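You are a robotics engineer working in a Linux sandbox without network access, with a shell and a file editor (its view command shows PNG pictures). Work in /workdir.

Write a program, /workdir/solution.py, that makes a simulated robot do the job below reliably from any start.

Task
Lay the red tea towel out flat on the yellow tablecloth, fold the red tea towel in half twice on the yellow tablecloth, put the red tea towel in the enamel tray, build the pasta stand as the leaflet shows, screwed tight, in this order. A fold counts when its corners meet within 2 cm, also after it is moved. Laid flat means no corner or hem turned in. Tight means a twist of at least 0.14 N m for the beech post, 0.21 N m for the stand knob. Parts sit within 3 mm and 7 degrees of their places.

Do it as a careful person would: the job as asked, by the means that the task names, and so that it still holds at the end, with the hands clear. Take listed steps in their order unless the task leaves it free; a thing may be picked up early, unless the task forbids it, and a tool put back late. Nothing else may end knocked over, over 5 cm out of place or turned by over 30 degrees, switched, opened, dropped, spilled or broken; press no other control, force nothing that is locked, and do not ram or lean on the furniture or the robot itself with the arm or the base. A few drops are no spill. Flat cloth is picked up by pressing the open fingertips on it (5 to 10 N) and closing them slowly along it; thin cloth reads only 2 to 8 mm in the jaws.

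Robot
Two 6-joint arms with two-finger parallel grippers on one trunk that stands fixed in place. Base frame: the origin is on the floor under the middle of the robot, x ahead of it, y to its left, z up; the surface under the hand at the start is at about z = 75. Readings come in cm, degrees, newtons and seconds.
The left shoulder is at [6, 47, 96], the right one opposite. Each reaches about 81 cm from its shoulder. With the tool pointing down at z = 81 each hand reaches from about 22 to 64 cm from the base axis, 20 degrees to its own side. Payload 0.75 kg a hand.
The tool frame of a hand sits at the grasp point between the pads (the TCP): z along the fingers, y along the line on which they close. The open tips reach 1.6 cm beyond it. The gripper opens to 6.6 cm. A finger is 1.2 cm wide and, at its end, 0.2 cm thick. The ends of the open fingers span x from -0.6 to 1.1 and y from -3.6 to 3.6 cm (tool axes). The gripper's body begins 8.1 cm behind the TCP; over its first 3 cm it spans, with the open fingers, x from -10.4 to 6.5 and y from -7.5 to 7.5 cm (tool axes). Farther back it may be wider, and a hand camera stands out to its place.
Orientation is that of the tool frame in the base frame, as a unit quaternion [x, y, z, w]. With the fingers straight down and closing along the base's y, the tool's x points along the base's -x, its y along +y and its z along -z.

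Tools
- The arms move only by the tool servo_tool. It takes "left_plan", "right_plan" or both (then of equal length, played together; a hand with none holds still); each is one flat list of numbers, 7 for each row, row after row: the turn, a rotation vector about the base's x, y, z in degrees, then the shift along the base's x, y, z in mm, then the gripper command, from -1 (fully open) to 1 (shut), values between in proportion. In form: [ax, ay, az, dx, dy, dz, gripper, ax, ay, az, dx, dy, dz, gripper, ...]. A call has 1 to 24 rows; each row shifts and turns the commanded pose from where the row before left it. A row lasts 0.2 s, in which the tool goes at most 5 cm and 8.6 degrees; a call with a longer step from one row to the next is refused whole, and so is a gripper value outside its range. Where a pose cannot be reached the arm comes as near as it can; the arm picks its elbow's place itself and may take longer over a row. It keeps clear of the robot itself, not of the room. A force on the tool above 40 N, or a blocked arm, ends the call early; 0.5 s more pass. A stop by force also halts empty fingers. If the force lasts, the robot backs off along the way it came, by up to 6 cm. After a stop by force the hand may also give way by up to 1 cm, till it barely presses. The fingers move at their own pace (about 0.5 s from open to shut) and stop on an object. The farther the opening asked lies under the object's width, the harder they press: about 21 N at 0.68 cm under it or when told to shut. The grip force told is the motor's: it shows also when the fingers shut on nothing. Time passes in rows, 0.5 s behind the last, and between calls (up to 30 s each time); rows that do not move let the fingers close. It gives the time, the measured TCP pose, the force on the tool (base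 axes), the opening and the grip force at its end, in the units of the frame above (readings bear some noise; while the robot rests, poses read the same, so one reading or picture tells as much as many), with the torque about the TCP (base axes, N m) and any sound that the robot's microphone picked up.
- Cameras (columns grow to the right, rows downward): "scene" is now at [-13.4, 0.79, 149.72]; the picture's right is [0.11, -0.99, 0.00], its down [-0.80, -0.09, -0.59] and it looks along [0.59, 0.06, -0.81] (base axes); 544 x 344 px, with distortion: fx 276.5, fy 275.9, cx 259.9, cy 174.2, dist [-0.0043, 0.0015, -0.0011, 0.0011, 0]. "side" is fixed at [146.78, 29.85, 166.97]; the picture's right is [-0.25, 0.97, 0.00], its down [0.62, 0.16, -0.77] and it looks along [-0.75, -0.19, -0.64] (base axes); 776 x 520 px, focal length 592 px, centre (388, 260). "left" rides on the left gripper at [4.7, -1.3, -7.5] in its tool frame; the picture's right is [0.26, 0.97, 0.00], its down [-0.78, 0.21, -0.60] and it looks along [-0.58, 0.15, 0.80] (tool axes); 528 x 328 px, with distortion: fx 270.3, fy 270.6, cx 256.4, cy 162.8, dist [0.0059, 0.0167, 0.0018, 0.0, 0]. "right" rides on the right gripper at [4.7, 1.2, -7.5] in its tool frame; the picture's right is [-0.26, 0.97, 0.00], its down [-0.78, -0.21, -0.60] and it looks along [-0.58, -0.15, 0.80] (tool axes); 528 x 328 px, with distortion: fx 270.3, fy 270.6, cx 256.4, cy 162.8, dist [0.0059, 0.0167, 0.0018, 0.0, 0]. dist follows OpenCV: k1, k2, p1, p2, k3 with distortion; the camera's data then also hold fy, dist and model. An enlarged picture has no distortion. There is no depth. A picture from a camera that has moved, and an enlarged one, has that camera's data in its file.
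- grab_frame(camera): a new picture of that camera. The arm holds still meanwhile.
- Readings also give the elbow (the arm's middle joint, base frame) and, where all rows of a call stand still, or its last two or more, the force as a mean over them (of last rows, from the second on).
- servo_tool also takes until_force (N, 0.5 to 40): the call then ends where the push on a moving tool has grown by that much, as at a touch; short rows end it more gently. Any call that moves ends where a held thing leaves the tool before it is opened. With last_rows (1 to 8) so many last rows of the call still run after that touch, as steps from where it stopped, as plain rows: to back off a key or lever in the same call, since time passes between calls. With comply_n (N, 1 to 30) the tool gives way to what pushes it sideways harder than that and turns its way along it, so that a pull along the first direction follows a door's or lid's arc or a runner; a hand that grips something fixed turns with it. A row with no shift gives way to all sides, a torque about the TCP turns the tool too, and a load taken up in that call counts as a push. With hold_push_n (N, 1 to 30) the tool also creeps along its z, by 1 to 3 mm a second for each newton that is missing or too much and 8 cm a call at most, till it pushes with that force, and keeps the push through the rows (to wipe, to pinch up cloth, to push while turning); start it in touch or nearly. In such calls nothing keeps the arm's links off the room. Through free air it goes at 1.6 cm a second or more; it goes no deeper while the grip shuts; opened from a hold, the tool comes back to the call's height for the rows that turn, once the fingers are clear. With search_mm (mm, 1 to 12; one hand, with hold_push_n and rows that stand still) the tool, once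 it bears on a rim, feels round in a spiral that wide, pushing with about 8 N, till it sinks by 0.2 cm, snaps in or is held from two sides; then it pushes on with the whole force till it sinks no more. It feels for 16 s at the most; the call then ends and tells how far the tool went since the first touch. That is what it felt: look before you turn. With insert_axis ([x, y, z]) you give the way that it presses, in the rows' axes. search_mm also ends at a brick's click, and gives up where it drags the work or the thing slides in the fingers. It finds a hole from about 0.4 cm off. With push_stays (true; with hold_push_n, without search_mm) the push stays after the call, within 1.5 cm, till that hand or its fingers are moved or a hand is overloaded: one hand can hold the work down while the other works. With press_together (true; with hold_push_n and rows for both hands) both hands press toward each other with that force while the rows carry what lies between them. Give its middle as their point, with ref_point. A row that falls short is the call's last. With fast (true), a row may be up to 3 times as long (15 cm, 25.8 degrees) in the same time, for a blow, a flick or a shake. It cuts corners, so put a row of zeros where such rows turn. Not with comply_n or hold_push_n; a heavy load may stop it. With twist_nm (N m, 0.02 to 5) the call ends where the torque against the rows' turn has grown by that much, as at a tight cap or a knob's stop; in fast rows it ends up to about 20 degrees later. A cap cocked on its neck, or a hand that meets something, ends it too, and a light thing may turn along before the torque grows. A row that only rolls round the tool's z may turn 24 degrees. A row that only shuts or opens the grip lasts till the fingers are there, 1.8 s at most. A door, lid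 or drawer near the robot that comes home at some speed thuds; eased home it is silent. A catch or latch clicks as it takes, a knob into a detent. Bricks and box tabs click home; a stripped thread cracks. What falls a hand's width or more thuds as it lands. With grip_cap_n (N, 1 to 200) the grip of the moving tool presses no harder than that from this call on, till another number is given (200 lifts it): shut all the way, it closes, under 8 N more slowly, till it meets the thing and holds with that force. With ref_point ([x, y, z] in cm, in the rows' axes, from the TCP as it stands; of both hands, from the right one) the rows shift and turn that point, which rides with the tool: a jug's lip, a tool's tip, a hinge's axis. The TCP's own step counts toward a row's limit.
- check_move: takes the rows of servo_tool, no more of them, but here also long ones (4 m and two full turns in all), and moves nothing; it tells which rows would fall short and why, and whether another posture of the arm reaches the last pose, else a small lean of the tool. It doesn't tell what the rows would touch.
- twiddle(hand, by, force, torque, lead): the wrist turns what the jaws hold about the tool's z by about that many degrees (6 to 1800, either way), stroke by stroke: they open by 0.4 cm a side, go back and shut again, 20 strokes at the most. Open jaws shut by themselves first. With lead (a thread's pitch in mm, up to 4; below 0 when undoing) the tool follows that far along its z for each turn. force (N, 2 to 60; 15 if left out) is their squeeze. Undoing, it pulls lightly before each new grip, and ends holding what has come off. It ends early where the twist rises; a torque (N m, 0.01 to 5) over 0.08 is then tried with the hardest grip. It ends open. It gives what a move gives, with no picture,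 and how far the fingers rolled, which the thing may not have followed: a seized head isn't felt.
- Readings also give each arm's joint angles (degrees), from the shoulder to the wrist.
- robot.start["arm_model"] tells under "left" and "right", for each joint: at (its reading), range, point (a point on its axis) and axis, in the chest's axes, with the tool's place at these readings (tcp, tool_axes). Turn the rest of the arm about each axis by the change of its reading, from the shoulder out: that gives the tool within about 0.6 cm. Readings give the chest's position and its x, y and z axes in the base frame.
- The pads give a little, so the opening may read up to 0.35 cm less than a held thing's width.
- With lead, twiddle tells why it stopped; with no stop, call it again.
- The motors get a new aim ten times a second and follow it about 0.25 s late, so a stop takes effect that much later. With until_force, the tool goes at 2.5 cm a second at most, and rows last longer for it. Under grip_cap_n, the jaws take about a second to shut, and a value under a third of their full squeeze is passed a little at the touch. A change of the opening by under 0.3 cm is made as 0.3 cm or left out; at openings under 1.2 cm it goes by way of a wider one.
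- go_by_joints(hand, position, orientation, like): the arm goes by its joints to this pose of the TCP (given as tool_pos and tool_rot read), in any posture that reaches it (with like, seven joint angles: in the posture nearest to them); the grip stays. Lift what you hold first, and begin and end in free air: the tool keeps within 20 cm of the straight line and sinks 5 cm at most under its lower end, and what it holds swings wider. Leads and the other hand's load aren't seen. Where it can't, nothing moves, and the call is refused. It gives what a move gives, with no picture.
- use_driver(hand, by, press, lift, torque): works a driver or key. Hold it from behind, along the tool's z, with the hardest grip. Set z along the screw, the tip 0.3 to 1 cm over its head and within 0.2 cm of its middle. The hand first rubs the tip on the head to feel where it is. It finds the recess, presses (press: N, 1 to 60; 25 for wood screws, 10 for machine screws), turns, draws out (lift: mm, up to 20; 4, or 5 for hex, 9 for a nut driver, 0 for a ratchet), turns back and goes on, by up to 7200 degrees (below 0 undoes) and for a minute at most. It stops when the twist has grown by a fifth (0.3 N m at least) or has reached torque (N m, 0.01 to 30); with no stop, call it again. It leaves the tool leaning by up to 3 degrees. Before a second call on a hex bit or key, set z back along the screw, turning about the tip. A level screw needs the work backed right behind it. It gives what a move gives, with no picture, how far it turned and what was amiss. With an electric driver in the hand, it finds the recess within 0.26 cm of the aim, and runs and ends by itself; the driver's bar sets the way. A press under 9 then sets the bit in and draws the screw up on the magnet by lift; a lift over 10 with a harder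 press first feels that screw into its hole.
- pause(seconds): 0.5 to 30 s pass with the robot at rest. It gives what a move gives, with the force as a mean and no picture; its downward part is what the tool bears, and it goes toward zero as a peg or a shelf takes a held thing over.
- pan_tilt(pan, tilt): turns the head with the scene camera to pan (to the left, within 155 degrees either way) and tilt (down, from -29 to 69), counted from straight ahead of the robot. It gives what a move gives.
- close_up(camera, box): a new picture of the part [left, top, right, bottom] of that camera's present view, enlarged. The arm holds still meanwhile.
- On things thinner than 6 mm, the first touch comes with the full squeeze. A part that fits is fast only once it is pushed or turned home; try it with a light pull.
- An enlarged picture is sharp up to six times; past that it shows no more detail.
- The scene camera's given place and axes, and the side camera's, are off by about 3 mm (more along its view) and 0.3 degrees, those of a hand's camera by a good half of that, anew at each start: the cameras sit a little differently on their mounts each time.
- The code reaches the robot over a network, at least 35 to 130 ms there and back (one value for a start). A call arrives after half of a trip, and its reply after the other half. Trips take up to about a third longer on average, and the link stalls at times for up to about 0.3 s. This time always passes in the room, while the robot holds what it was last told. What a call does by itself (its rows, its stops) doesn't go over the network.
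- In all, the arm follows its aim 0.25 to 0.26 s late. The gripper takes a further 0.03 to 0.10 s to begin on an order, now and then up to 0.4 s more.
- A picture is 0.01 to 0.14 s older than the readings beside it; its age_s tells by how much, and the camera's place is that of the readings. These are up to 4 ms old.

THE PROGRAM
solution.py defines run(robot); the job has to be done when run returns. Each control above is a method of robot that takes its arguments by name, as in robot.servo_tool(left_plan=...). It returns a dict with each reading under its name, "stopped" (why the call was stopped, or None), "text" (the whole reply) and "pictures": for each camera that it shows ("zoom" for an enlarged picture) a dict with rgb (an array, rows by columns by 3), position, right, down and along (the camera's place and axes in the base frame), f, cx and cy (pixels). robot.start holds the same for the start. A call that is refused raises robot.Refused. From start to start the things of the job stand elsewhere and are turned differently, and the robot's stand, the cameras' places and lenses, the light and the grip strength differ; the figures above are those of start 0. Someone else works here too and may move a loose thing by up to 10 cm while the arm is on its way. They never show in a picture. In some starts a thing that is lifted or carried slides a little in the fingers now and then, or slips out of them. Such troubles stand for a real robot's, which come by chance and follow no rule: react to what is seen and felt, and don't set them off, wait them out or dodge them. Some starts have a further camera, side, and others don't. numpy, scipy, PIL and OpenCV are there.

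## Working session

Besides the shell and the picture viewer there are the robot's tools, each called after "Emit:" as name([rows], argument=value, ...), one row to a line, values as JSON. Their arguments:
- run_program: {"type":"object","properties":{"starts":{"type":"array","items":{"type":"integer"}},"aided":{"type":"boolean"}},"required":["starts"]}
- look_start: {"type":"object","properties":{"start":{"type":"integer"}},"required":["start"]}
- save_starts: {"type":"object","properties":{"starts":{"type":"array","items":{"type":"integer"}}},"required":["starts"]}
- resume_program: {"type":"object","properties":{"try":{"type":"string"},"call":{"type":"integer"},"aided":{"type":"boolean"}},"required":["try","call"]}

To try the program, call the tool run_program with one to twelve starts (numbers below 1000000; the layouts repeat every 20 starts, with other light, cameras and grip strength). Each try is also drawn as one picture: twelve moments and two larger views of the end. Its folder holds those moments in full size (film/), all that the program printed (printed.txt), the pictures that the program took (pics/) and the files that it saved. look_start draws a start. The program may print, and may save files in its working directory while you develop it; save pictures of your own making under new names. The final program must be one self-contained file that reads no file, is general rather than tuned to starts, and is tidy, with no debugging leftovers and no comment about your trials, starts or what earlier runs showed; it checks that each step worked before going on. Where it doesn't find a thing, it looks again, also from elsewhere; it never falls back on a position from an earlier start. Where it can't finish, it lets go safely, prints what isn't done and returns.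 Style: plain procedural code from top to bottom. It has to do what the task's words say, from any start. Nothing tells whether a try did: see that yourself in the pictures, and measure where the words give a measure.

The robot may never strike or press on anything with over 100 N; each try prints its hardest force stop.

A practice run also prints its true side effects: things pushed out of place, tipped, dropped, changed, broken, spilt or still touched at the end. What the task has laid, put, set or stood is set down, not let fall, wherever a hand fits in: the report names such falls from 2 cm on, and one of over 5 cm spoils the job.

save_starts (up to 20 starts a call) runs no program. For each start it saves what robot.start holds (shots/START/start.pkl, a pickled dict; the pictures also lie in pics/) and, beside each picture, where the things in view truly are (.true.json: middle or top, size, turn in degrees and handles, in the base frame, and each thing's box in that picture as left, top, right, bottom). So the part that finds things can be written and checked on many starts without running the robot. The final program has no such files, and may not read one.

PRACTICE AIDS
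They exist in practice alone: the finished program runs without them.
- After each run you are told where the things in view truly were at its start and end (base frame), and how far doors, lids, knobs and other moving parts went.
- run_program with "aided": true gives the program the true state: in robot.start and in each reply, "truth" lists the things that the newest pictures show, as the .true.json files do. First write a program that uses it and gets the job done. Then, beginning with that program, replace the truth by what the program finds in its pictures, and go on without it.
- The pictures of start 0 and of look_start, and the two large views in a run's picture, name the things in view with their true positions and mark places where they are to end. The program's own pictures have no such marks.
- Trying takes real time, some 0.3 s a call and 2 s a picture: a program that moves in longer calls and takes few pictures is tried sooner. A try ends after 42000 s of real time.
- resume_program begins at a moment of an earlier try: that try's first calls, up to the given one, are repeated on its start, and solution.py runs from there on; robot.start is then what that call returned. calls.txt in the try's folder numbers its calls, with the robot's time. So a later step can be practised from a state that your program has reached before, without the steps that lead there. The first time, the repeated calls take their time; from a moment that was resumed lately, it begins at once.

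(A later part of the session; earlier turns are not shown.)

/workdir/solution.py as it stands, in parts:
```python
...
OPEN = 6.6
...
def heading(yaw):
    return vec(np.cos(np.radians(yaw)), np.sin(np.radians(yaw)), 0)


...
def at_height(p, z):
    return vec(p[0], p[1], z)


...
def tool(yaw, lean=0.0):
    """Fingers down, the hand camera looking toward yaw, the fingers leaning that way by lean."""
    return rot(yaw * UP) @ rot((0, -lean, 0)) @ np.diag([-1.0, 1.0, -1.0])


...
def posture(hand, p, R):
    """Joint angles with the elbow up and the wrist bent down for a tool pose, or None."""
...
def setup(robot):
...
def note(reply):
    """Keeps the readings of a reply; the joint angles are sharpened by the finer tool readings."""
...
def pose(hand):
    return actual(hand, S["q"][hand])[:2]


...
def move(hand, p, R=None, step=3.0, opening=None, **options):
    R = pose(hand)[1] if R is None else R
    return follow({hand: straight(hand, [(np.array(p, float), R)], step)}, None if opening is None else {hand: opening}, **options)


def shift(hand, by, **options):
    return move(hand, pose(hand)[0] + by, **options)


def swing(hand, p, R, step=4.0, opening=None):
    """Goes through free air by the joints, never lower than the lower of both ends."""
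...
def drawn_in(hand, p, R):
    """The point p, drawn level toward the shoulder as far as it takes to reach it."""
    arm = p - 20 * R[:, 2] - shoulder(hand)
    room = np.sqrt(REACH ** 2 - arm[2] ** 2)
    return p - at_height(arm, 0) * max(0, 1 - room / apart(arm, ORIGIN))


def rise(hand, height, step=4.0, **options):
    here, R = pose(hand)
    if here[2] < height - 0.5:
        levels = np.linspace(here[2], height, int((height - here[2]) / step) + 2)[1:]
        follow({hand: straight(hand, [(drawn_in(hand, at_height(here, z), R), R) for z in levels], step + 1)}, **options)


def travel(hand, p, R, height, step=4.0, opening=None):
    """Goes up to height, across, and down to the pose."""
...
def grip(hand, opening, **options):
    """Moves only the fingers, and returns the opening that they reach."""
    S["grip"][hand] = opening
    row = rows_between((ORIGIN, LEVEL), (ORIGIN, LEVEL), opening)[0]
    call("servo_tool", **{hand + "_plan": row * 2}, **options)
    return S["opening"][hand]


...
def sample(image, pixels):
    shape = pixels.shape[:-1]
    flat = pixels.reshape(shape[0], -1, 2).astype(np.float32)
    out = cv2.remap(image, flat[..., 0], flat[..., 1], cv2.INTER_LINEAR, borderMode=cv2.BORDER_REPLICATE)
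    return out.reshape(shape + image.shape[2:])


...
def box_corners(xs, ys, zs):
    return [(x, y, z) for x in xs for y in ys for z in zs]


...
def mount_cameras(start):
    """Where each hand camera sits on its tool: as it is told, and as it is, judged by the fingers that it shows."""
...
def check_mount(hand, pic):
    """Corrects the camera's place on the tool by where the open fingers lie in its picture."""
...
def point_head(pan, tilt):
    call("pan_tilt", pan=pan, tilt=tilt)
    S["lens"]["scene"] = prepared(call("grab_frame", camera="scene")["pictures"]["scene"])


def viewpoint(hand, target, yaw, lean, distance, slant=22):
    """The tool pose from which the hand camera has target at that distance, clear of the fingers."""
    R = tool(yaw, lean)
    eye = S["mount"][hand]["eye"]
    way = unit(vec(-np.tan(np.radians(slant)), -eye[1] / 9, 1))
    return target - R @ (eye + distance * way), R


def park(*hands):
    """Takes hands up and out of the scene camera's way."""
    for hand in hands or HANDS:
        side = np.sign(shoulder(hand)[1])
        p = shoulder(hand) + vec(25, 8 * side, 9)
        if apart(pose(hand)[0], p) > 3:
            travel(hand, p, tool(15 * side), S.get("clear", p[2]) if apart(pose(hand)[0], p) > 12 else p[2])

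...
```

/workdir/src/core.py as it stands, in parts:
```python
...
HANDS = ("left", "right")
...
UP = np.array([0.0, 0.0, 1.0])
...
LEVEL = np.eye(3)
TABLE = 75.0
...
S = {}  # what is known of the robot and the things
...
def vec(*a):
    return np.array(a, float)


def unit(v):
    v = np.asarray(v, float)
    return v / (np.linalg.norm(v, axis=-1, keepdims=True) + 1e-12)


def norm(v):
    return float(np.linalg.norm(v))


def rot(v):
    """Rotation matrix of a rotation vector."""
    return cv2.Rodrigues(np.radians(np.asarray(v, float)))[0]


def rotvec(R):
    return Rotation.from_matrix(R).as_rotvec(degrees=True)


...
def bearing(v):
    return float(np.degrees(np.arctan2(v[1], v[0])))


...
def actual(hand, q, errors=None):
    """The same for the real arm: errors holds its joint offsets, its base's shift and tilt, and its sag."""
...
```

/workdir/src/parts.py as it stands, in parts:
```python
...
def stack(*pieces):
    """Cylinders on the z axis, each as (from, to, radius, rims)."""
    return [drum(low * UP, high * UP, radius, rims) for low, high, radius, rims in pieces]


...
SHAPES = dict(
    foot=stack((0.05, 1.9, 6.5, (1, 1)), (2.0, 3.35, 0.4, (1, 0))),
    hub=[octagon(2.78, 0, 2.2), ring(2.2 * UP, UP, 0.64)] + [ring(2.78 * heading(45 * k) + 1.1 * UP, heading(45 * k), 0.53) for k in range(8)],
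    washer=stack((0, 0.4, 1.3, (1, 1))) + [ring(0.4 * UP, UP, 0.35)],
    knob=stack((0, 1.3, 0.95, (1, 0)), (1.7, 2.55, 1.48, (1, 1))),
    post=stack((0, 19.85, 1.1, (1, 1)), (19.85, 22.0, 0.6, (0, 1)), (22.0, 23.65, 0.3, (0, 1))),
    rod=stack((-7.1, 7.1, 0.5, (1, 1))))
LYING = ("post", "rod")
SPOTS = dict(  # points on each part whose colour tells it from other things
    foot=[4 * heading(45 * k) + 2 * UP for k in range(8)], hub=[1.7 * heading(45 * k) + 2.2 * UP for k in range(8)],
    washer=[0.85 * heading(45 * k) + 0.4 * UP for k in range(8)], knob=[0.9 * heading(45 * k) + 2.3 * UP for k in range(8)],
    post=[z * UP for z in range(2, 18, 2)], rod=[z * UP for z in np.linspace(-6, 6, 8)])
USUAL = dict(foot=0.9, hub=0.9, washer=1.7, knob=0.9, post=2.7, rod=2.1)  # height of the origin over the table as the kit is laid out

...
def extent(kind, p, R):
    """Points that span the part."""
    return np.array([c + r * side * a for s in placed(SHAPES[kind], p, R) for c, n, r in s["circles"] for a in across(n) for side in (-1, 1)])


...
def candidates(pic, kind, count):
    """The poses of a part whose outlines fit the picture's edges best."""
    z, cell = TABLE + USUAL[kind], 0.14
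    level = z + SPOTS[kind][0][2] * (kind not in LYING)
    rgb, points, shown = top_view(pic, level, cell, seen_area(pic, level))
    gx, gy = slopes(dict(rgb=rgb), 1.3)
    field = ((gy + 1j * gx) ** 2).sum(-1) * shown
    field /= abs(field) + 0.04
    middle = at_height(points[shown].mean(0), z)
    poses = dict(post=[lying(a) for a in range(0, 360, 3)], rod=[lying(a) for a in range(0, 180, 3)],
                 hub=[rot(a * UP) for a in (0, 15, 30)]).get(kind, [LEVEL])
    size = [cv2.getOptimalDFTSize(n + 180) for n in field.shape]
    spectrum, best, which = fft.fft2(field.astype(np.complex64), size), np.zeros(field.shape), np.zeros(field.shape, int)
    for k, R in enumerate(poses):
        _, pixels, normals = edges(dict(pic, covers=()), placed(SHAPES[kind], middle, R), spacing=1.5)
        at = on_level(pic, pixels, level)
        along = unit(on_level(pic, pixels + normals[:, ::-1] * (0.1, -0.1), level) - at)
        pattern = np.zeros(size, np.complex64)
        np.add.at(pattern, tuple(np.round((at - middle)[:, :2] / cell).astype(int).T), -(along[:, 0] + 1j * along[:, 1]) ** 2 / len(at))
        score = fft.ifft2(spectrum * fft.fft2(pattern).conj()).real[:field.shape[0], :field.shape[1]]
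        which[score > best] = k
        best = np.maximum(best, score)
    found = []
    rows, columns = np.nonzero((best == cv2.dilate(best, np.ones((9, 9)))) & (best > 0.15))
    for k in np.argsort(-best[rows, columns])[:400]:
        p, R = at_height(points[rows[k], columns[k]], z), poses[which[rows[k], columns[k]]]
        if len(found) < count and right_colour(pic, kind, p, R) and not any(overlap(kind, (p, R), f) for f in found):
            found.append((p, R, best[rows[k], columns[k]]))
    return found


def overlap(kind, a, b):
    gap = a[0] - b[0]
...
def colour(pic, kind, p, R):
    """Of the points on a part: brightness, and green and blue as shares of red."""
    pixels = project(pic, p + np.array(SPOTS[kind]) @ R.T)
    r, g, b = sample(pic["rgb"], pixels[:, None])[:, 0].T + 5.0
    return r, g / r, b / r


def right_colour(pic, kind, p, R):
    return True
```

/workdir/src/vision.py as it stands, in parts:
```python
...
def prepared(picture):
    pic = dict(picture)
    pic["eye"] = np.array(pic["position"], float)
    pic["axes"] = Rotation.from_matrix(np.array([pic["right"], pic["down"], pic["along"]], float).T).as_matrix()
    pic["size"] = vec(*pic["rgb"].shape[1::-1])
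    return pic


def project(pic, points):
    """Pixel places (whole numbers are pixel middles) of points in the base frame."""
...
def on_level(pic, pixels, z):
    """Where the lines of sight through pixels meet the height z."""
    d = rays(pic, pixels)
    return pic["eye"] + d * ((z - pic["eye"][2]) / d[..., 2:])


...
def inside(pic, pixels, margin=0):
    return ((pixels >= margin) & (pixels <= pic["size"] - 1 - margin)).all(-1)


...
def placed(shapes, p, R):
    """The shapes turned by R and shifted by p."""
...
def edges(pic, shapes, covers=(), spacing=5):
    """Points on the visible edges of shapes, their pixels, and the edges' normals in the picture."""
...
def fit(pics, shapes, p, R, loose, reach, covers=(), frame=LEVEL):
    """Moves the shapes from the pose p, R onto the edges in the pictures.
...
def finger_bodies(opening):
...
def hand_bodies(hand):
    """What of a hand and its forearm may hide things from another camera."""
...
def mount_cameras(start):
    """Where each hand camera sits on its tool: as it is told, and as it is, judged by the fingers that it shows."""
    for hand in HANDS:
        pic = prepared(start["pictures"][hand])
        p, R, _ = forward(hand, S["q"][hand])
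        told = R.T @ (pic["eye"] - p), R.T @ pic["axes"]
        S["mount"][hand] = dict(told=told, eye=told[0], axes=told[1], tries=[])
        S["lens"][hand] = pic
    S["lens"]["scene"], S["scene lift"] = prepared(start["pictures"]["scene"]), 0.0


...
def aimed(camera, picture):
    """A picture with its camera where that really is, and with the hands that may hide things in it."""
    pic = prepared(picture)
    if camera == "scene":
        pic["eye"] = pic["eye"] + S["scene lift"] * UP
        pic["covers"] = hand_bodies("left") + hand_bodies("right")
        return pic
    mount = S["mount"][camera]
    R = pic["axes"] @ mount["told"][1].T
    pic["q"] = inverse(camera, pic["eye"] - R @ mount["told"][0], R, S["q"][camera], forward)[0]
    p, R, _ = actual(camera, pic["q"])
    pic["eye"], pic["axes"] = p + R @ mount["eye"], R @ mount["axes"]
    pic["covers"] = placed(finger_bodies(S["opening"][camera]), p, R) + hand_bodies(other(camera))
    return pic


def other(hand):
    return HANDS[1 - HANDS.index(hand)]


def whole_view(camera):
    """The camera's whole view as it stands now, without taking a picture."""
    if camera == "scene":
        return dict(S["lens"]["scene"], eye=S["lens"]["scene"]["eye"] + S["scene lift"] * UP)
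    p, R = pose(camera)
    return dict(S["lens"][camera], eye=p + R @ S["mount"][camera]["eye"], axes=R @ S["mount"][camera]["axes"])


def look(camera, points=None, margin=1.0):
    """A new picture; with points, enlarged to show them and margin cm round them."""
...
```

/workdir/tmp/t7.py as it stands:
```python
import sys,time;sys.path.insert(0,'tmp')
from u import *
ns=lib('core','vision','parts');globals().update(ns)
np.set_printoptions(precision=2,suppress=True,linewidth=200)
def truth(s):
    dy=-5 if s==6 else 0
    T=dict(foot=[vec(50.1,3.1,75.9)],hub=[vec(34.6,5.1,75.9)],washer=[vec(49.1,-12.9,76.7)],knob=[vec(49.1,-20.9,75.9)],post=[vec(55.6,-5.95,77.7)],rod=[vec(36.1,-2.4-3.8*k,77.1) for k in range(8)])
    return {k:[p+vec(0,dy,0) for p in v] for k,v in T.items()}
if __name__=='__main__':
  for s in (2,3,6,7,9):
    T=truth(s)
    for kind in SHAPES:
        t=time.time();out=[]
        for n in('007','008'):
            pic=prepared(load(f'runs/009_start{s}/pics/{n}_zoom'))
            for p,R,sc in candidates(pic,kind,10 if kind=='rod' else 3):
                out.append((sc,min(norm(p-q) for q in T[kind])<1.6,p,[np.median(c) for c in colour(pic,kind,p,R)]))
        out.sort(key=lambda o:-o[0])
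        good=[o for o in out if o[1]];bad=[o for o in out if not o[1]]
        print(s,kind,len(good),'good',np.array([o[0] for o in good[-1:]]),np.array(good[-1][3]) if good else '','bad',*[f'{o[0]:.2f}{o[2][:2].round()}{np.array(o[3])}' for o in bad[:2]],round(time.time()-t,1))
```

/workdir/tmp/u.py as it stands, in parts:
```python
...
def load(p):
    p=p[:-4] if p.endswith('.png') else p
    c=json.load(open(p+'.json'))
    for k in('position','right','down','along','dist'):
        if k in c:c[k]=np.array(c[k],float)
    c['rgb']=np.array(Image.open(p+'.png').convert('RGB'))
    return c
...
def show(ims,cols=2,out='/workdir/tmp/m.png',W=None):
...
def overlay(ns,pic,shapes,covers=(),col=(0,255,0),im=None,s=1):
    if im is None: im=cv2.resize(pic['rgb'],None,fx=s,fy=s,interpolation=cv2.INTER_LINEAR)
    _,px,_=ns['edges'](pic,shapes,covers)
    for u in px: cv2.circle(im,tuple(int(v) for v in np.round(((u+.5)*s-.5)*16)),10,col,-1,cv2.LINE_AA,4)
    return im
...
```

```bash
cd /workdir && python3 - <<'E'
s=open('src/vision.py').read()
s=s.replace('''    S["lens"]["scene"], S["scene lift"] = prepared(start["pictures"]["scene"]), 0.0
''','''    S["lens"]["scene"] = prepared(start["pictures"]["scene"])
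''').replace('''        pic["eye"] = pic["eye"] + S["scene lift"] * UP
''','').replace('''dict(S["lens"]["scene"], eye=S["lens"]["scene"]["eye"] + S["scene lift"] * UP)''','''S["lens"]["scene"]''')
old=s[s.index('    p, R, _ = actual(camera, pic["q"])'):s.index('def other(')]
s=s.replace(old,'''    pic["hand"], pic["opening"], pic["others"] = camera, S["opening"][camera], hand_bodies(other(camera))
    return mounted(pic)


def mounted(pic):
    """Sets a hand camera's picture where the arm model puts that camera."""
    mount, (p, R, _) = S["mount"][pic["hand"]], actual(pic["hand"], pic["q"])
    pic["eye"], pic["axes"] = p + R @ mount["eye"], R @ mount["axes"]
    pic["covers"] = placed(finger_bodies(pic["opening"]), p, R) + pic["others"]
    return pic


''')
open('src/vision.py','w').write(s)
s=open('src/parts.py').read()
s=s.replace('z, cell = TABLE + USUAL[kind], 0.14','z, cell = TABLE + USUAL[kind], dict(post=0.25, foot=0.25, rod=0.17).get(kind, 0.14)')
s=s[:s.index('def right_colour')]+'''def right_colour(pic, kind, p, R):
    bright, green, blue = (np.median(c) for c in colour(pic, kind, p, R))
    if kind == "knob":
        return np.sort(colour(pic, kind, p, R)[1])[-3] < 0.7 and blue > 0.6 * green
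    if kind in LYING:
        return bright > 110 and 0.66 < green < 1.02 and blue < 0.93 * green
    return green > 0.6 and (kind == "hub" or bright > 100) and (kind != "foot" or blue > 0.75)


def refine(pics, kind, p, R, reach=0.5, sink=0.0, covers=()):
    """The pose of a part that stands or lies level, from pictures, and the share of its outline found."""
    spin = dict(hub=10, post=4, rod=5).get(kind, 0)
    return fit(pics, SHAPES[kind], p, R, (1, 1, sink, 0, 0, spin), reach, covers)[:3]


def known_shapes(but=None):
    return [s for name, (p, R) in S["parts"].items() if name != but for s in placed(SHAPES[kind_of(name)], p, R)]


def kind_of(name):
    return name.split()[0]


# ---------------------------------------------------------------- finding the arms' errors

def sight(pic, reach):
    """Notes where the known parts put the camera of a hand's picture."""
    centre = np.mean([p for p, _ in S["parts"].values()], 0)
    shapes, tries = placed(known_shapes(), -centre, LEVEL), []
    for roll in (0, -2.5, 2.5, -5, 5)[:5 if reach > 1.5 else 1]:
        tries.append(fit([pic], shapes, centre, rot(roll * pic["axes"][:, 2]), (1, 1, 1, 4, 4, 4), reach))
    p, R, share, firmness = fit([pic], shapes, *max(tries, key=lambda t: t[2])[:2], (2, 2, 2, 6, 6, 6), 0.2)
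    values, vectors = np.linalg.eigh(firmness)
    weight = vectors * np.sqrt(1 / (1 / np.maximum(values, 1e-6) + 0.06 ** 2))
    pic["sight"] = (R.T @ (pic["eye"] - p) + centre, R.T @ pic["axes"], centre, weight) if share > 0.5 else None
    return share


def solve_errors(hand):
    """The errors of an arm that explain best where its camera was seen to be."""
    mount = S["mount"][hand]
    likely = vec(0.7, 1, 1, 2, 2, 2, 0.6, 0.6, 0.6, 0.4, 0.4, 0.6, 0.6, 0.6)

    def misfit(errors):
        out = [errors / likely]
        for pic in S["sights"][hand]:
            if pic["sight"]:
                eye, axes, centre, weight = pic["sight"]
                p, R, _ = actual(hand, pic["q"], errors)
                turn = R @ mount["axes"] @ axes.T
                out.append(np.r_[turn @ (centre - eye) + p + R @ mount["eye"] - centre, rotvec(turn)] * vec(1, 1, 1, 1, 1, 1) @ weight)
        return np.concatenate(out)

    result = least_squares(misfit, S["errors"][hand], loss="soft_l1", f_scale=2)
    S["errors"][hand] = result.x
    return result.fun[14:]
'''
open('src/parts.py','w').write(s)
E
cat > tmp/t8.py <<'E'
from t7 import *
L=pickle.load(open('runs/010_start2/log.pkl','rb'))
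S.update(L['S']);S['parts']={}
tiles=L['tiles'];close=L['close']
for kind in SHAPES:
    c=sorted([(refine([pic],kind,p,R),sc) for pic in tiles for p,R,sc in candidates(pic,kind,10 if kind=='rod' else 3)],key=lambda f:-f[0][2])
    n=8 if kind=='rod' else 1
    for k,((p,R,sh),sc) in enumerate(c[:n+2]):
        pics=[q for q in close if inside(q,project(q,extent(kind,p,R))).mean()>.5]
        p2,R2,sh2=refine(pics,kind,p,R,.3) if pics else (p,R,0)
        print(kind,p,round(sh,2),round(sc,2),p2,round(sh2,2),len(pics),round(bearing(R2[:,2 if kind in LYING else 0]),1))
        if k<n: S['parts'][f'{kind} {k}']=(p2,R2)
ims=[]
for h in HANDS:
    S['sights'][h]=[]
    for hh,pic,_,_ in L['log']:
        if hh!=h: continue
        t=time.time()
        pic.update(hand=h,opening=6.6,others=[]);mounted(pic)
        sh=sight(pic,2.5 if len(S['sights'][h])<2 else 1.2);S['sights'][h].append(pic)
        e0=pic['sight'][0]-pic['eye'] if pic['sight'] else None
        r=solve_errors(h);print(h,round(sh,2),e0,S['errors'][h],round(time.time()-t,1))
    for pic in S['sights'][h]:
        mounted(pic);sh=sight(pic,.5)
    r=solve_errors(h);print(r.reshape(-1,6),S['errors'][h])
    for pic in S['sights'][h]:
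        mounted(pic);print(pic['sight'][0]-pic['eye'],rotvec(pic['sight'][1]@pic['axes'].T))
        ims.append(overlay(ns,pic,known_shapes()))
show(ims[:3]+ims[-3:],3)
E
python3 tmp/t8.py
```

```text
foot [49.75  3.4  75.9 ] 0.89 0.82 [49.73  3.41 75.9 ] 0.92 1 0.0
foot [26.97 23.24 75.9 ] 0.49 0.4 [26.97 23.24 75.9 ] 0 0 0.0
foot [ 31.69 -23.75  75.9 ] 0.38 0.4 [ 31.7  -23.45  75.9 ] 0.21 1 0.0
hub [34.2  5.5 75.9] 0.68 0.34 [34.18  5.29 75.9 ] 0.57 1 -1.0
hub [34.15  5.3  75.9 ] 0.68 0.52 [34.18  5.29 75.9 ] 0.57 1 -1.0
hub [38.18 23.62 75.9 ] 0.41 0.35 [38.18 23.62 75.9 ] 0 0 22.7
washer [ 48.67 -12.47  76.7 ] 1.0 0.92 [ 48.66 -12.47  76.7 ] 0.97 1 0.0
washer [46.95 16.71 76.7 ] 0.71 0.53 [47.   16.79 76.7 ] 0.52 1 -0.0
washer [46.92 16.7  76.7 ] 0.65 0.56 [47.   16.79 76.7 ] 0.52 1 -0.0
knob [25.79 19.96 75.9 ] 1.0 0.19 [25.79 19.96 75.9 ] 0 0 0.0
knob [ 48.65 -20.45  75.9 ] 0.89 0.75 [ 48.65 -20.44  75.9 ] 0.83 1 -0.0
knob [25.17 27.79 75.9 ] 0.71 0.45 [25.17 27.79 75.9 ] 0 0 -0.0
post [55.2  -5.56 77.7 ] 0.71 0.65 [55.14 -5.52 77.7 ] 0.84 1 -90.3
post [ 55.64 -29.3   77.7 ] 0.56 0.65 [ 55.65 -29.28  77.7 ] 0.51 2 89.6
post [22.39 38.74 77.7 ] 0.36 0.55 [22.39 38.74 77.7 ] 0 0 89.8
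rod [20.94 10.23 77.1 ] 0.83 0.72 [20.94 10.23 77.1 ] 0 0 88.8
rod [21.03 58.41 77.1 ] 0.73 0.73 [21.03 58.41 77.1 ] 0 0 90.0
rod [25.17  3.93 77.1 ] 0.7 0.77 [25.17  3.93 77.1 ] 0 0 89.8
rod [ 35.96 -29.07  77.1 ] 0.7 0.78 [ 36.   -29.19  77.1 ] 0.69 1 0.3
rod [35.94 -2.16 77.1 ] 0.69 0.85 [35.78 -2.1  77.1 ] 0.91 1 0.0
rod [36.  -9.7 77.1] 0.67 0.84 [35.74 -9.65 77.1 ] 0.92 2 0.0
rod [21.03 36.4  77.1 ] 0.64 0.73 [21.03 36.4  77.1 ] 0 0 90.4
rod [36.1  -5.94 77.1 ] 0.64 0.84 [35.69 -5.87 77.1 ] 0.92 2 -0.0
rod [ 35.95 -13.48  77.1 ] 0.61 0.83 [ 35.73 -13.42  77.1 ] 0.89 1 0.0
rod [ 36.04 -17.26  77.1 ] 0.59 0.84 [ 35.71 -17.2   77.1 ] 0.91 1 -0.0
left 0.9 [-0.63  0.07  0.14] [-0.1  -0.31 -0.14  1.95 -1.53  1.51 -0.48  0.62 -0.2  -0.08  0.03 -0.03  0.    0.  ] 1.9
left 0.7 [-0.35 -0.4   0.2 ] [-0.51  0.05 -0.29  1.91 -1.78  1.15 -0.93  0.36  0.18  0.19  0.04 -0.43 -0.02  0.  ] 1.9
left 0.75 [0.01 0.01 0.05] [-0.33  0.03 -0.26  1.7  -1.81  1.34 -0.83  0.43  0.17  0.07  0.16 -0.33  0.09 -0.18] 0.8
left 0.62 [-0.54 -0.26  0.66] [-0.36 -0.38  0.13  1.59 -1.93  1.44 -0.85  0.24  0.29  0.31  0.25  0.01  0.01 -0.27] 0.7
[[-1.81  2.32 -0.87  0.04  0.   -0.58]
 [ 1.18  0.39 -0.57  0.54 -0.25  1.05]
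 [ 0.59  0.41 -0.15  0.46  0.35 -0.36]
 [ 1.06 -4.3  -1.5   0.11 -0.56  0.14]] [-0.34 -0.37  0.13  1.59 -1.93  1.47 -0.85  0.25  0.28  0.3   0.23  0.03 -0.   -0.27]
[0.07 0.27 0.02] [-0.47  0.2  -0.23]
[-0.14 -0.21  0.06] [ 0.16 -0.1   0.24]
[ 0.08  0.05 -0.06] [-0.12  0.03 -0.02]
[-0.36 -0.14  0.55] [ 0.76 -0.16  0.47]
right 0.92 [-0.02  1.5  -0.52] [ 0.68  0.48 -0.19 -3.73  1.14  1.75 -0.05  1.69  0.1  -0.19 -0.11  0.02  0.   -0.  ] 1.9
right 0.77 [-0.81 -0.18 -0.1 ] [ 0.8   0.16 -0.16 -4.06  0.35  2.11 -0.62  1.41 -0.05 -0.53 -0.3   0.13  0.03  0.05] 1.9
right 0.8 [ 0.08 -0.11 -0.01] [ 1.15  0.05  0.01 -4.3   0.26  2.5  -0.43  1.25 -0.11 -0.31 -0.16  0.19  0.11 -0.47] 0.7
right 0.81 [0.22 0.08 0.33] [ 0.7   0.06  0.5  -4.12 -0.28  1.96 -0.5   1.54  0.39 -0.47  0.05  0.1  -0.   -0.67] 0.6
right 0.82 [-0.   -0.03 -0.09] [ 0.74  0.02  0.22 -4.07 -0.28  1.91 -0.56  1.39  0.35 -0.66  0.12  0.05 -0.01 -0.57] 0.7
right 0.8 [-0.56 -0.08 -0.09] [ 0.67  0.18  0.35 -4.14 -0.46  1.94 -0.65  1.45  0.39 -0.52  0.02  0.08  0.04 -0.48] 0.7
[[-2.43 -4.68 -1.36  0.54 -0.24  0.12]
 [ 3.47 -1.34 -0.73  0.14 -0.07  0.46]
 [-0.04 -1.17 -0.24  1.28 -0.23 -0.34]
 [ 0.39  3.26  0.7   1.75 -0.3   0.74]
 [ 0.01 -0.65  2.52 -0.33  0.57 -0.12]
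 [-1.2  -1.84 -1.69  0.72  0.38 -1.09]] [ 0.67  0.18  0.34 -4.14 -0.45  1.92 -0.66  1.45  0.38 -0.52  0.02  0.08  0.02 -0.46]
[0.42 0.23 0.07] [-0.57  0.96 -0.08]
[-0.36  0.04 -0.05] [ 0.04 -0.77 -0.22]
[ 0.09 -0.07 -0.13] [ 0.23 -0.    0.07]
[0.23 0.12 0.3 ] [ 0.    0.71 -0.35]
[ 0.06  0.03 -0.06] [ 0.07 -0.06  0.27]
[-0.54 -0.06 -0.07] [ 0.13 -1.12 -0.12]
```

View /workdir/tmp/m.png

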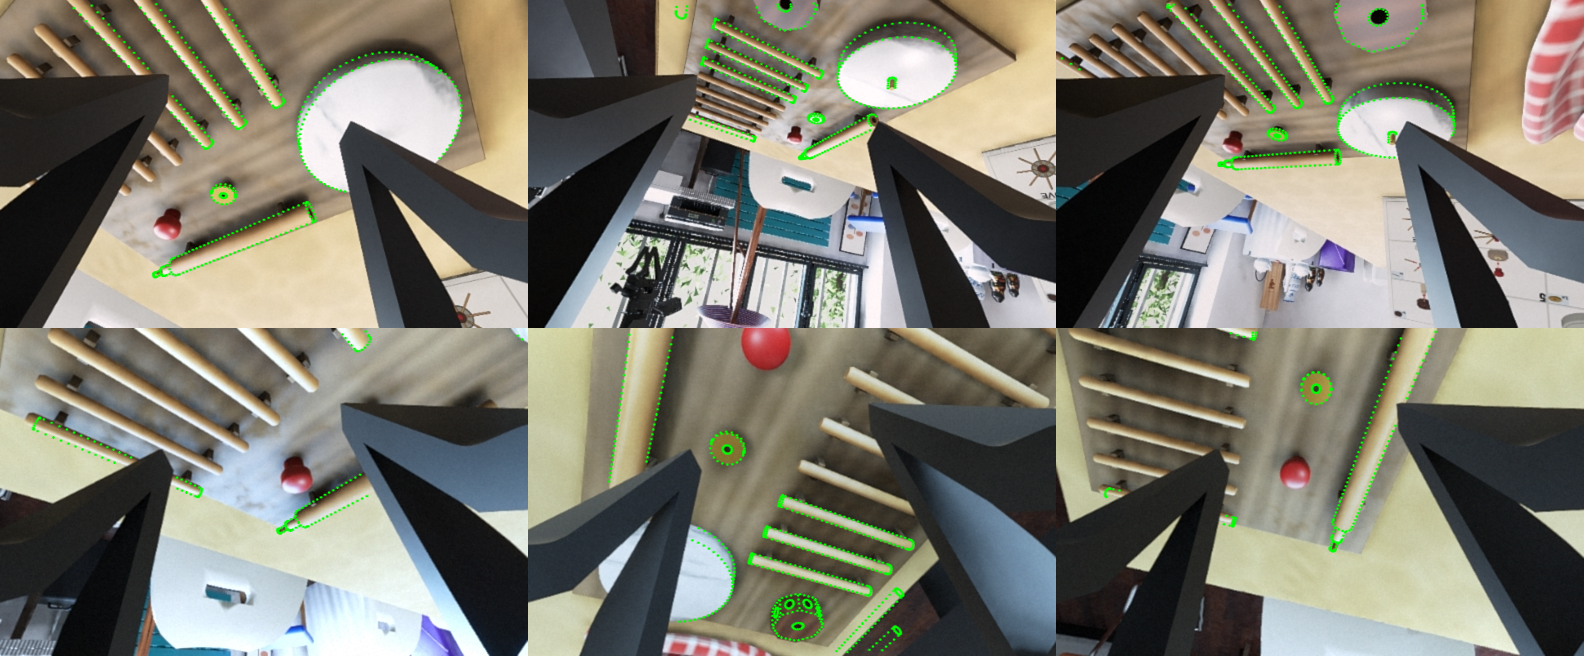

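```bash
cd /workdir && python3 - <<'E'
s=open('src/parts.py').read()
old=s[s.index('        _, pixels, normals = edges(dict(pic, covers=())'):s.index('        score = fft.ifft2')]
new='''        pattern, total = np.zeros(size, np.complex64), None
        for shapes, weight in ((SHAPES[kind], 1), (BEYOND.get(kind, ()), -1)):
            _, pixels, normals = edges(dict(pic, covers=()), placed(shapes, middle, R), spacing=1.5)
            if len(pixels):
                at, total = on_level(pic, pixels, level), total or len(pixels)
                along = unit(on_level(pic, pixels + normals[:, ::-1] * (0.1, -0.1), level) - at)
                cells = tuple(np.round((at - middle)[:, :2] / cell).astype(int).T)
                np.add.at(pattern, cells, -weight * (along[:, 0] + 1j * along[:, 1]) ** 2 / total)
'''
s=s.replace(old,new)
s=s.replace('''LYING = ("post", "rod")
''','''LYING = ("post", "rod")
BEYOND = dict(post=stack((-4, -0.3, 1.1, (0, 0)), (20.3, 24, 1.1, (0, 0))),  # where the sides of a long part must have ended
              rod=stack((-10.5, -7.6, 0.5, (0, 0)), (7.6, 10.5, 0.5, (0, 0))))
''')
s=s.replace('''        if len(found) < count and right_colour(pic, kind, p, R) and not any(overlap(kind, (p, R), f) for f in found):
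''','''        if len(found) < count and not any(overlap(kind, (p, R), f) for f in found) and right_colour(pic, kind, p, R):
''').replace('''    return found


def overlap''','''    return [f for f in found if inside(pic, project(pic, extent(kind, *f[:2]))).all()]


def overlap''')
s=s.replace('''def known_shapes''','''def search(pics, kind, count=1, taken=()):
    """Finds up to count parts of a kind in pictures of the scene camera, and checks each in a close-up."""
    hopes = sorted((c for pic in pics for c in candidates(pic, kind, count + len(taken) + 4)), key=lambda c: -c[2])
    found, tried, views = [], list(taken), []
    for p, R, _ in hopes:
        if len(found) == count or len(tried) > len(taken) + count + 3 or any(overlap(kind, (p, R), t) for t in tried):
            continue
        tried.append((p, R))
        points = extent(kind, p, R)
        view = next((v for v in views if inside(v, project(v, points), 8).all()), None) or look("scene", points, 3)
        views.append(view)
        p, R, share = refine([view], kind, p, R)
        if share > CLEAR[kind] and right_colour(view, kind, p, R):
            found.append((p, R))
    return found


def known_shapes''')
s=s.replace('USUAL = dict(','CLEAR = dict(foot=0.55, hub=0.4, washer=0.7, knob=0.6, post=0.58, rod=0.6)  # the share of its outline that a part has to show\nUSUAL = dict(')
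open('src/parts.py','w').write(s)
E
ls runs/009_start7/pics runs/009_start9/pics | grep zoom.png | tr '\n' ' '
cat > tmp/t9.py <<'E'
from t7 import *
import glob
for s in (2,3,6,7,9):
    T=truth(s)
    f=sorted(glob.glob(f'runs/009_start{s}/pics/*zoom.png'))
    tiles=[prepared(load(n)) for n in f[:2]];close=[prepared(load(n)) for n in f[2:]]
    for kind in SHAPES:
        t=time.time();out=[]
        for pic in tiles:
            for p,R,sc in candidates(pic,kind,12 if kind=='rod' else 5):
                v=max(close,key=lambda v:inside(v,project(v,extent(kind,p,R)),5).mean())
                if inside(v,project(v,extent(kind,p,R))).mean()<.7: v=pic
                p,R,sh=refine([v],kind,p,R)
                out.append((sc,min(norm(p-q) for q in T[kind])<1.3,p,sh))
        out.sort(key=lambda o:-o[0])
        good=[o for o in out if o[1]];bad=[o for o in out if not o[1]]
        print(s,kind,len(good),'good %.2f %.2f'%(good[0 if kind!='rod' else -1][0],min(o[3] for o in good)),(good[0][2]-min(T[kind],key=lambda q:norm(q-good[0][2])))[:2],'bad',*[f'{o[0]:.2f}/{o[3]:.2f}{o[2][:2].round()}' for o in bad[:2]],round(time.time()-t,1))
E
python3 tmp/t9.py
```

```text
008_zoom.png 009_zoom.png 010_zoom.png 011_zoom.png 012_zoom.png 013_zoom.png 007_zoom.png 008_zoom.png 009_zoom.png 010_zoom.png 011_zoom.png 012_zoom.png 2 foot 1 good 0.82 0.93 [-0.36  0.32] bad 0.42/0.50[27. 23.] 0.39/0.26[ 32. -23.] 0.6
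2 hub 1 good 0.51 0.58 [-0.42  0.19] bad 0.35/0.14[ 38. -27.] 0.35/0.41[52. 27.] 1.2
2 washer 1 good 0.92 0.96 [-0.43  0.43] bad 0.60/0.49[49. 25.] 0.55/0.55[53. 18.] 0.6
2 knob 1 good 0.74 0.82 [-0.44  0.47] bad 0.53/0.33[ 47. -20.] 0.45/0.68[40. 16.] 0.6
2 post 1 good 0.67 0.83 [-0.46  0.44] bad 0.62/0.23[ 27. -20.] 0.59/0.58[ 56. -29.] 4.1
2 rod 8 good 0.86 0.89 [-0.38  0.35] bad 0.68/0.57[31. 30.] 0.62/0.70[25.  4.] 3.5
3 foot 1 good 0.80 0.88 [-0.59  0.09] bad 0.34/0.32[34. 49.] 0.29/0.25[33. 56.] 0.4
3 hub 1 good 0.48 0.47 [-0.56  0.07] bad 0.35/0.35[49. 29.] 0.34/0.16[ 38. -27.] 1.2
3 washer 1 good 0.93 0.91 [-0.58  0.18] bad 0.59/0.53[42. 25.] 0.57/0.64[59. 19.] 0.6
3 knob 1 good 0.73 0.92 [-0.54  0.2 ] bad 0.56/0.42[33. 28.] 0.51/0.54[30. 28.] 0.6
3 post 1 good 0.63 0.86 [-0.66  0.22] bad 0.56/0.27[27. 11.] 0.56/0.59[ 56. -29.] 4.1
3 rod 8 good 0.85 0.86 [-0.56  0.11] bad 0.75/0.73[52. 52.] 0.73/0.67[28. 52.] 3.6
6 foot 1 good 0.84 0.89 [0.39 0.02] bad 0.34/0.35[36. 40.] 0.31/0.24[46. -0.] 0.3
6 hub 1 good 0.53 0.59 [ 0.14 -0.01] bad 0.36/0.37[60. 26.] 0.35/0.55[56. 21.] 0.9
6 washer 1 good 0.91 0.90 [0.34 0.01] bad 0.50/0.65[51. 22.] 0.49/0.56[58. 15.] 0.5
6 knob 1 good 0.69 0.93 [ 0.41 -0.01] bad 0.47/0.37[45. 14.] 0.47/0.67[31. 26.] 0.5
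6 post 1 good 0.66 0.81 [0.42 0.09] bad 0.60/0.49[28. 32.] 0.59/0.28[ 27. -24.] 4.0
6 rod 8 good 0.89 0.87 [ 0.37 -0.  ] bad 0.77/0.62[53. 44.] 0.74/0.58[37. 33.] 3.2
7 foot 1 good 0.87 0.92 [-0.03 -0.6 ] bad 0.35/0.27[33. 46.] 0.31/0.32[33. 55.] 0.4
7 hub 1 good 0.50 0.59 [-0.15 -0.71] bad 0.35/0.27[28. 24.] 0.34/0.21[ 38. -28.] 1.1
7 washer 1 good 0.91 0.95 [ 0.   -0.58] bad 0.56/0.49[50. 18.] 0.55/0.50[52. 18.] 0.5
7 knob 1 good 0.80 0.88 [ 0.04 -0.64] bad 0.44/0.36[39. 18.] 0.44/0.46[45. 17.] 0.6
7 post 1 good 0.69 0.88 [-0.04 -0.57] bad 0.58/0.54[ 56. -29.] 0.57/0.38[27. 10.] 4.1
7 rod 8 good 0.86 0.89 [-0.07 -0.63] bad 0.73/0.64[28. 49.] 0.62/0.58[ 55. -14.] 3.3
9 foot 1 good 0.85 0.93 [-0.49 -0.47] bad 0.36/0.47[27. 25.] 0.35/0.27[29. 46.] 0.4
9 hub 1 good 0.51 0.59 [-0.54 -0.58] bad 0.35/0.13[ 38. -28.] 0.33/0.14[ 34. -28.] 1.1
9 washer 1 good 0.92 0.97 [-0.46 -0.39] bad 0.62/0.43[28. 27.] 0.60/0.45[34. 26.] 0.6
9 knob 1 good 0.78 0.89 [-0.44 -0.38] bad 0.44/0.66[41. 19.] 0.43/0.52[33. 29.] 0.5
9 post 1 good 0.73 0.88 [-0.51 -0.37] bad 0.60/0.57[ 56. -30.] 0.56/0.40[22. 37.] 4.2
9 rod 8 good 0.87 0.90 [-0.47 -0.43] bad 0.65/0.60[31. 32.] 0.64/0.49[ 55. -14.] 3.3
```

```bash
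cd /workdir && python3 - <<'E'
s=open('src/parts.py').read()
s=s.replace('CLEAR = dict(foot=0.55, hub=0.4, washer=0.7, knob=0.6, post=0.58, rod=0.6)','CLEAR = dict(foot=0.62, hub=0.38, washer=0.72, knob=0.68, post=0.66, rod=0.72)')
s=s.replace('''    return green > 0.6 and (kind == "hub" or bright > 100) and (kind != "foot" or blue > 0.75)
''','''    if kind == "foot":
        return bright > 120 and blue > 0.75
    hole = project(pic, p + np.array([0.15 * heading(90 * k) * k / 2 + SPOTS[kind][0][2] * UP for k in range(5)]) @ R.T)
    return green > 0.6 and sample(pic["rgb"], hole[:, None])[..., 0].min() < 0.62 * bright
''')
s=s.replace(' * vec(1, 1, 1, 1, 1, 1) @ weight',' @ weight')
s+='''

def calibrate(hand, views):
    """Looks at the known parts from several postures and works out the arm's errors."""
    centre = np.mean([p for p, _ in S["parts"].values()], 0)
    for dx, dy, yaw, lean, distance in views:
        p, R = viewpoint(hand, centre + vec(dx, dy, 0), yaw, lean, distance)
        p = drawn_in(hand, p, R)
        if posture(hand, p, R) is not None:
            swing(hand, p, R)
            pic = look(hand)
            check_mount(hand, pic)
            sure = sum(bool(old["sight"]) for old in S["sights"][hand]) > 1
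            sight(mounted(pic), 1.2 if sure else 2.5)
            S["sights"][hand].append(pic)
            solve_errors(hand)
    for pic in S["sights"][hand]:
        sight(mounted(pic), 0.6)
    return solve_errors(hand)


def table_views():
    """Pictures of the scene camera that cover the whole work area."""
    return [look("scene", box_corners((22, 70), ys, (TABLE,))) for ys in ((-44, 16), (6, 66))]


def survey():
    """Finds all parts of the stand."""
    park()
    point_head(8, 50)
    views, S["parts"] = table_views(), {}
    for kind in SHAPES:
        for k, found in enumerate(search(views, kind, 8 if kind == "rod" else 1)):
            S["parts"][f"rod {k}" if kind == "rod" else kind] = found


VIEWS = dict(right=((3, 0, 0, 0, 25), (3, 2, 95, 0, 25), (3, 10, 50, 30, 30), (0, -6, -35, 10, 22), (5, -2, 130, 0, 23), (5, 0, -60, -10, 27), (0, 10, 75, 40, 28)),
             left=((3, 10, -50, 0, 24), (3, 10, -120, 5, 26), (0, 8, -80, 30, 34), (3, 13, 5, 0, 25), (3, 10, -40, 30, 30), (3, 14, -90, 0, 27), (3, 14, -165, 0, 25)))
'''
open('src/parts.py','w').write(s)
E
cat > src/dev.py <<'E'


import pickle, base64, zlib, traceback, time
np.set_printoptions(precision=2, suppress=True, linewidth=200)
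def log(*a):
    with open('log.txt', 'a') as f:
        print(f"[{S.get('reply', {}).get('time_s', 0):.0f}#{S.get('calls', 0)}]", *[round(x, 2) if isinstance(x, float) else x for x in a], file=f)
def lean_copy(x):
    if isinstance(x, dict):
        return {k: lean_copy(v) for k, v in x.items() if k not in ('robot', 'pictures', 'truth') and not isinstance(k, tuple) and not (k == 'rgb' and 'eye' in x)}
    if isinstance(x, list): return [lean_copy(v) for v in x]
    return x
def checkpoint(name):
    pickle.dump(lean_copy(S), open(f'cp_{name}.pkl', 'wb')); log('checkpoint', name)
def dump(name, x):
    pickle.dump(x, open(name + '.pkl', 'wb'))
def call(name, **args):
    r = note(getattr(S["robot"], name)(**args))
    S['calls'] = S.get('calls', 0) + 1
    if 'truth' in r: S['truth'] = r['truth']
    if r.get('stopped'): log('  stopped:', name, str(r['stopped'])[:150])
    return r
def truth(name=None):
    t = S['truth']; t = t['things'] if isinstance(t, dict) else t
    return t if name is None else next((o for o in t if name in o['name']), None)
def resume(robot):
    if not STATE: return False
    S.clear(); S.update(pickle.loads(zlib.decompress(base64.b64decode(STATE)))); S['robot'] = robot
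    return True
def keep(name, pic):
    dump(f"pic_{S['calls']:04d}_{name}", {k: v for k, v in pic.items() if not isinstance(k, tuple)})
    return pic
def begin(robot, hands=HANDS):
    if resume(robot): return
    setup(robot); mount_cameras(robot.start); survey()
    log({k: v[0] for k, v in S['parts'].items()})
    for hand in hands:
        r = calibrate(hand, VIEWS[hand]); log(hand, len(r) // 6, S['errors'][hand], float(np.sqrt((r ** 2).mean())))
        park(hand)
    checkpoint('cal')
E
cat > build.py <<'E'
import sys,zlib,base64,pickle
# build.py exp [checkpoint.pkl]
parts=['core','vision','parts','cloth','towel','stand','main']
import os
s=''.join(open(f'src/{p}.py').read() for p in parts if os.path.exists(f'src/{p}.py'))
if len(sys.argv)>1:
    st=''
    if len(sys.argv)>2:
        raw=open(sys.argv[2],'rb').read();st=base64.b64encode(zlib.compress(raw)).decode();print('call',pickle.loads(raw)['calls'])
    s+=open('src/dev.py').read()+f'STATE={st!r}\n'+open(f'src/{sys.argv[1]}.py').read()
open('solution.py','w').write(s);compile(s,'solution.py','exec')
E
cat > src/e1.py <<'E'

def rowsof(hand, openings):
    return sum([[0, 0, 0, 0, 0, 0, float(1 - 2 * o / OPEN)] for o in openings], [])
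def tw(name):
    pic = keep(name, look('scene', box_corners((20, 70), (5, 50), (75,))))
    t = truth('tea towel'); log(name, t and {k: t[k] for k in ('own_corners', 'lies_open', 'top_z')})
def pinch(hand, p, R, width=3.0, push=7):
    travel(hand, at_height(p, TABLE + 4.5), R, 86, opening=width)
    move(hand, at_height(p, TABLE + 2.4), R, 1.5)
    log('above', pose(hand)[0], S['force'][hand])
    r = call('servo_tool', **{hand + '_plan': rowsof(hand, [width] * 8)}, hold_push_n=push)
    log('pressed', pose(hand)[0], S['force'][hand], r['text'][:0])
    r = call('servo_tool', **{hand + '_plan': rowsof(hand, [width] * 2 + list(np.linspace(width, 0, 10)) + [0, 0])}, hold_push_n=push)
    log('shut', pose(hand)[0], S['force'][hand], S['opening'][hand], r[hand + '_grasp_force'])
    S['grip'][hand] = 0; S['slack'][hand] = np.zeros(6)
    return r
def run(robot):
    begin(robot)
    tw('start')
    r = pinch('left', vec(30, 22.5, 0), tool(-45))
    log(r['text'])
    keep('h', look('left'))
    shift('left', vec(0, 0, 3), step=1); log(pose('left')[0], S['opening']['left'])
    keep('h', look('left')); tw('lifted')
    move('left', vec(28, 13.5, 78), step=1.5); tw('moved')
    grip('left', 3); rise('left', 90); park('left'); tw('a')
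    r = pinch('left', vec(60, 21.5, 0), tool(-25, 8))
    shift('left', vec(0, 0, 2), step=1); log(pose('left')[0], S['opening']['left'])
    move('left', vec(61, 13.5, 78), tool(-30, 15), step=1.5)
    grip('left', 3); rise('left', 90); park('left'); tw('b')
    r = pinch('left', vec(60, 34, 0), tool(-10, 0))
    shift('left', vec(0, 0, 2), step=1); log(pose('left')[0], S['opening']['left'])
    move('left', vec(61, 40, 78), step=1.5)
    grip('left', 3); rise('left', 90); park('left'); tw('c')
E
python3 build.py e1
```

```text
(no output)
```

Emit:
run_program(starts=[0], aided=true)

```text
start 0: the program ran to its end; ended at 198 s after 96 calls; force stops 0; side effects: none; picture: runs/011_start0/film.png
truly, at the start (base frame, cm): red tea towel middle [46.5, 27.4, 76.0], its own corners [[29.7, 34.5, 75.1], [28.4, 21.3, 75.1], [63.8, 21.8, 75.1], [61.5, 36.3, 75.1]], 51% lying open; yellow tablecloth top [58.6, 16.1, 75.0], turned -90.0 degrees; towel tray top [39.6, 48.6, 75.4], turned -75.0 degrees; marble foot middle [50.1, 3.1, 77.6], turned -90.0 degrees; walnut hub middle [34.6, 5.1, 77.0], turned -90.0 degrees; brass washer middle [49.1, -12.9, 76.9], turned -90.0 degrees; drying rod middle [36.1, -2.4, 77.1], turned -90.0 degrees; drying rod middle [36.1, -6.2, 77.1], turned -90.0 degrees; drying rod middle [36.1, -10.0, 77.1], turned -90.0 degrees; drying rod middle [36.1, -13.8, 77.1], turned -90.0 degrees; drying rod middle [36.1, -17.6, 77.1], turned -90.0 degrees; drying rod middle [36.1, -21.4, 77.1], turned -90.0 degrees; drying rod middle [36.1, -25.2, 77.1], turned -90.0 degrees; drying rod middle [36.1, -29.0, 77.1], turned -90.0 degrees; beech post middle [55.6, -17.8, 77.7], turned 0.0 degrees; stand knob middle [49.1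, -20.9, 77.4], turned -90.0 degrees
truly, at the end (base frame, cm): red tea towel middle [47.0, 21.0, 75.4], its own corners [[31.4, 36.1, 75.1], [28.0, 11.8, 75.1], [63.7, 13.1, 75.1], [67.3, 26.5, 75.1]], 76% lying open; yellow tablecloth top [58.6, 16.1, 75.0], turned -90.0 degrees; towel tray top [39.6, 48.6, 75.4], turned -75.0 degrees; marble foot middle [50.1, 3.1, 77.6], turned -90.0 degrees; walnut hub middle [34.6, 5.1, 77.0], turned -90.0 degrees; brass washer middle [49.1, -12.9, 76.9], turned -90.0 degrees; drying rod middle [36.1, -2.4, 77.1], turned -90.0 degrees; drying rod middle [36.1, -6.2, 77.1], turned -90.0 degrees; drying rod middle [36.1, -10.0, 77.1], turned -90.0 degrees; drying rod middle [36.1, -13.8, 77.1], turned -90.0 degrees; drying rod middle [36.1, -17.6, 77.1], turned -90.0 degrees; drying rod middle [36.1, -21.4, 77.1], turned -90.0 degrees; drying rod middle [36.1, -25.2, 77.1], turned -90.0 degrees; drying rod middle [36.1, -29.0, 77.1], turned -90.0 degrees; beech post middle [55.6, -17.8, 77.7], turned 0.0 degrees; stand knob middle [49.1, -20.9, 77.4], turned -90.0 degrees
```

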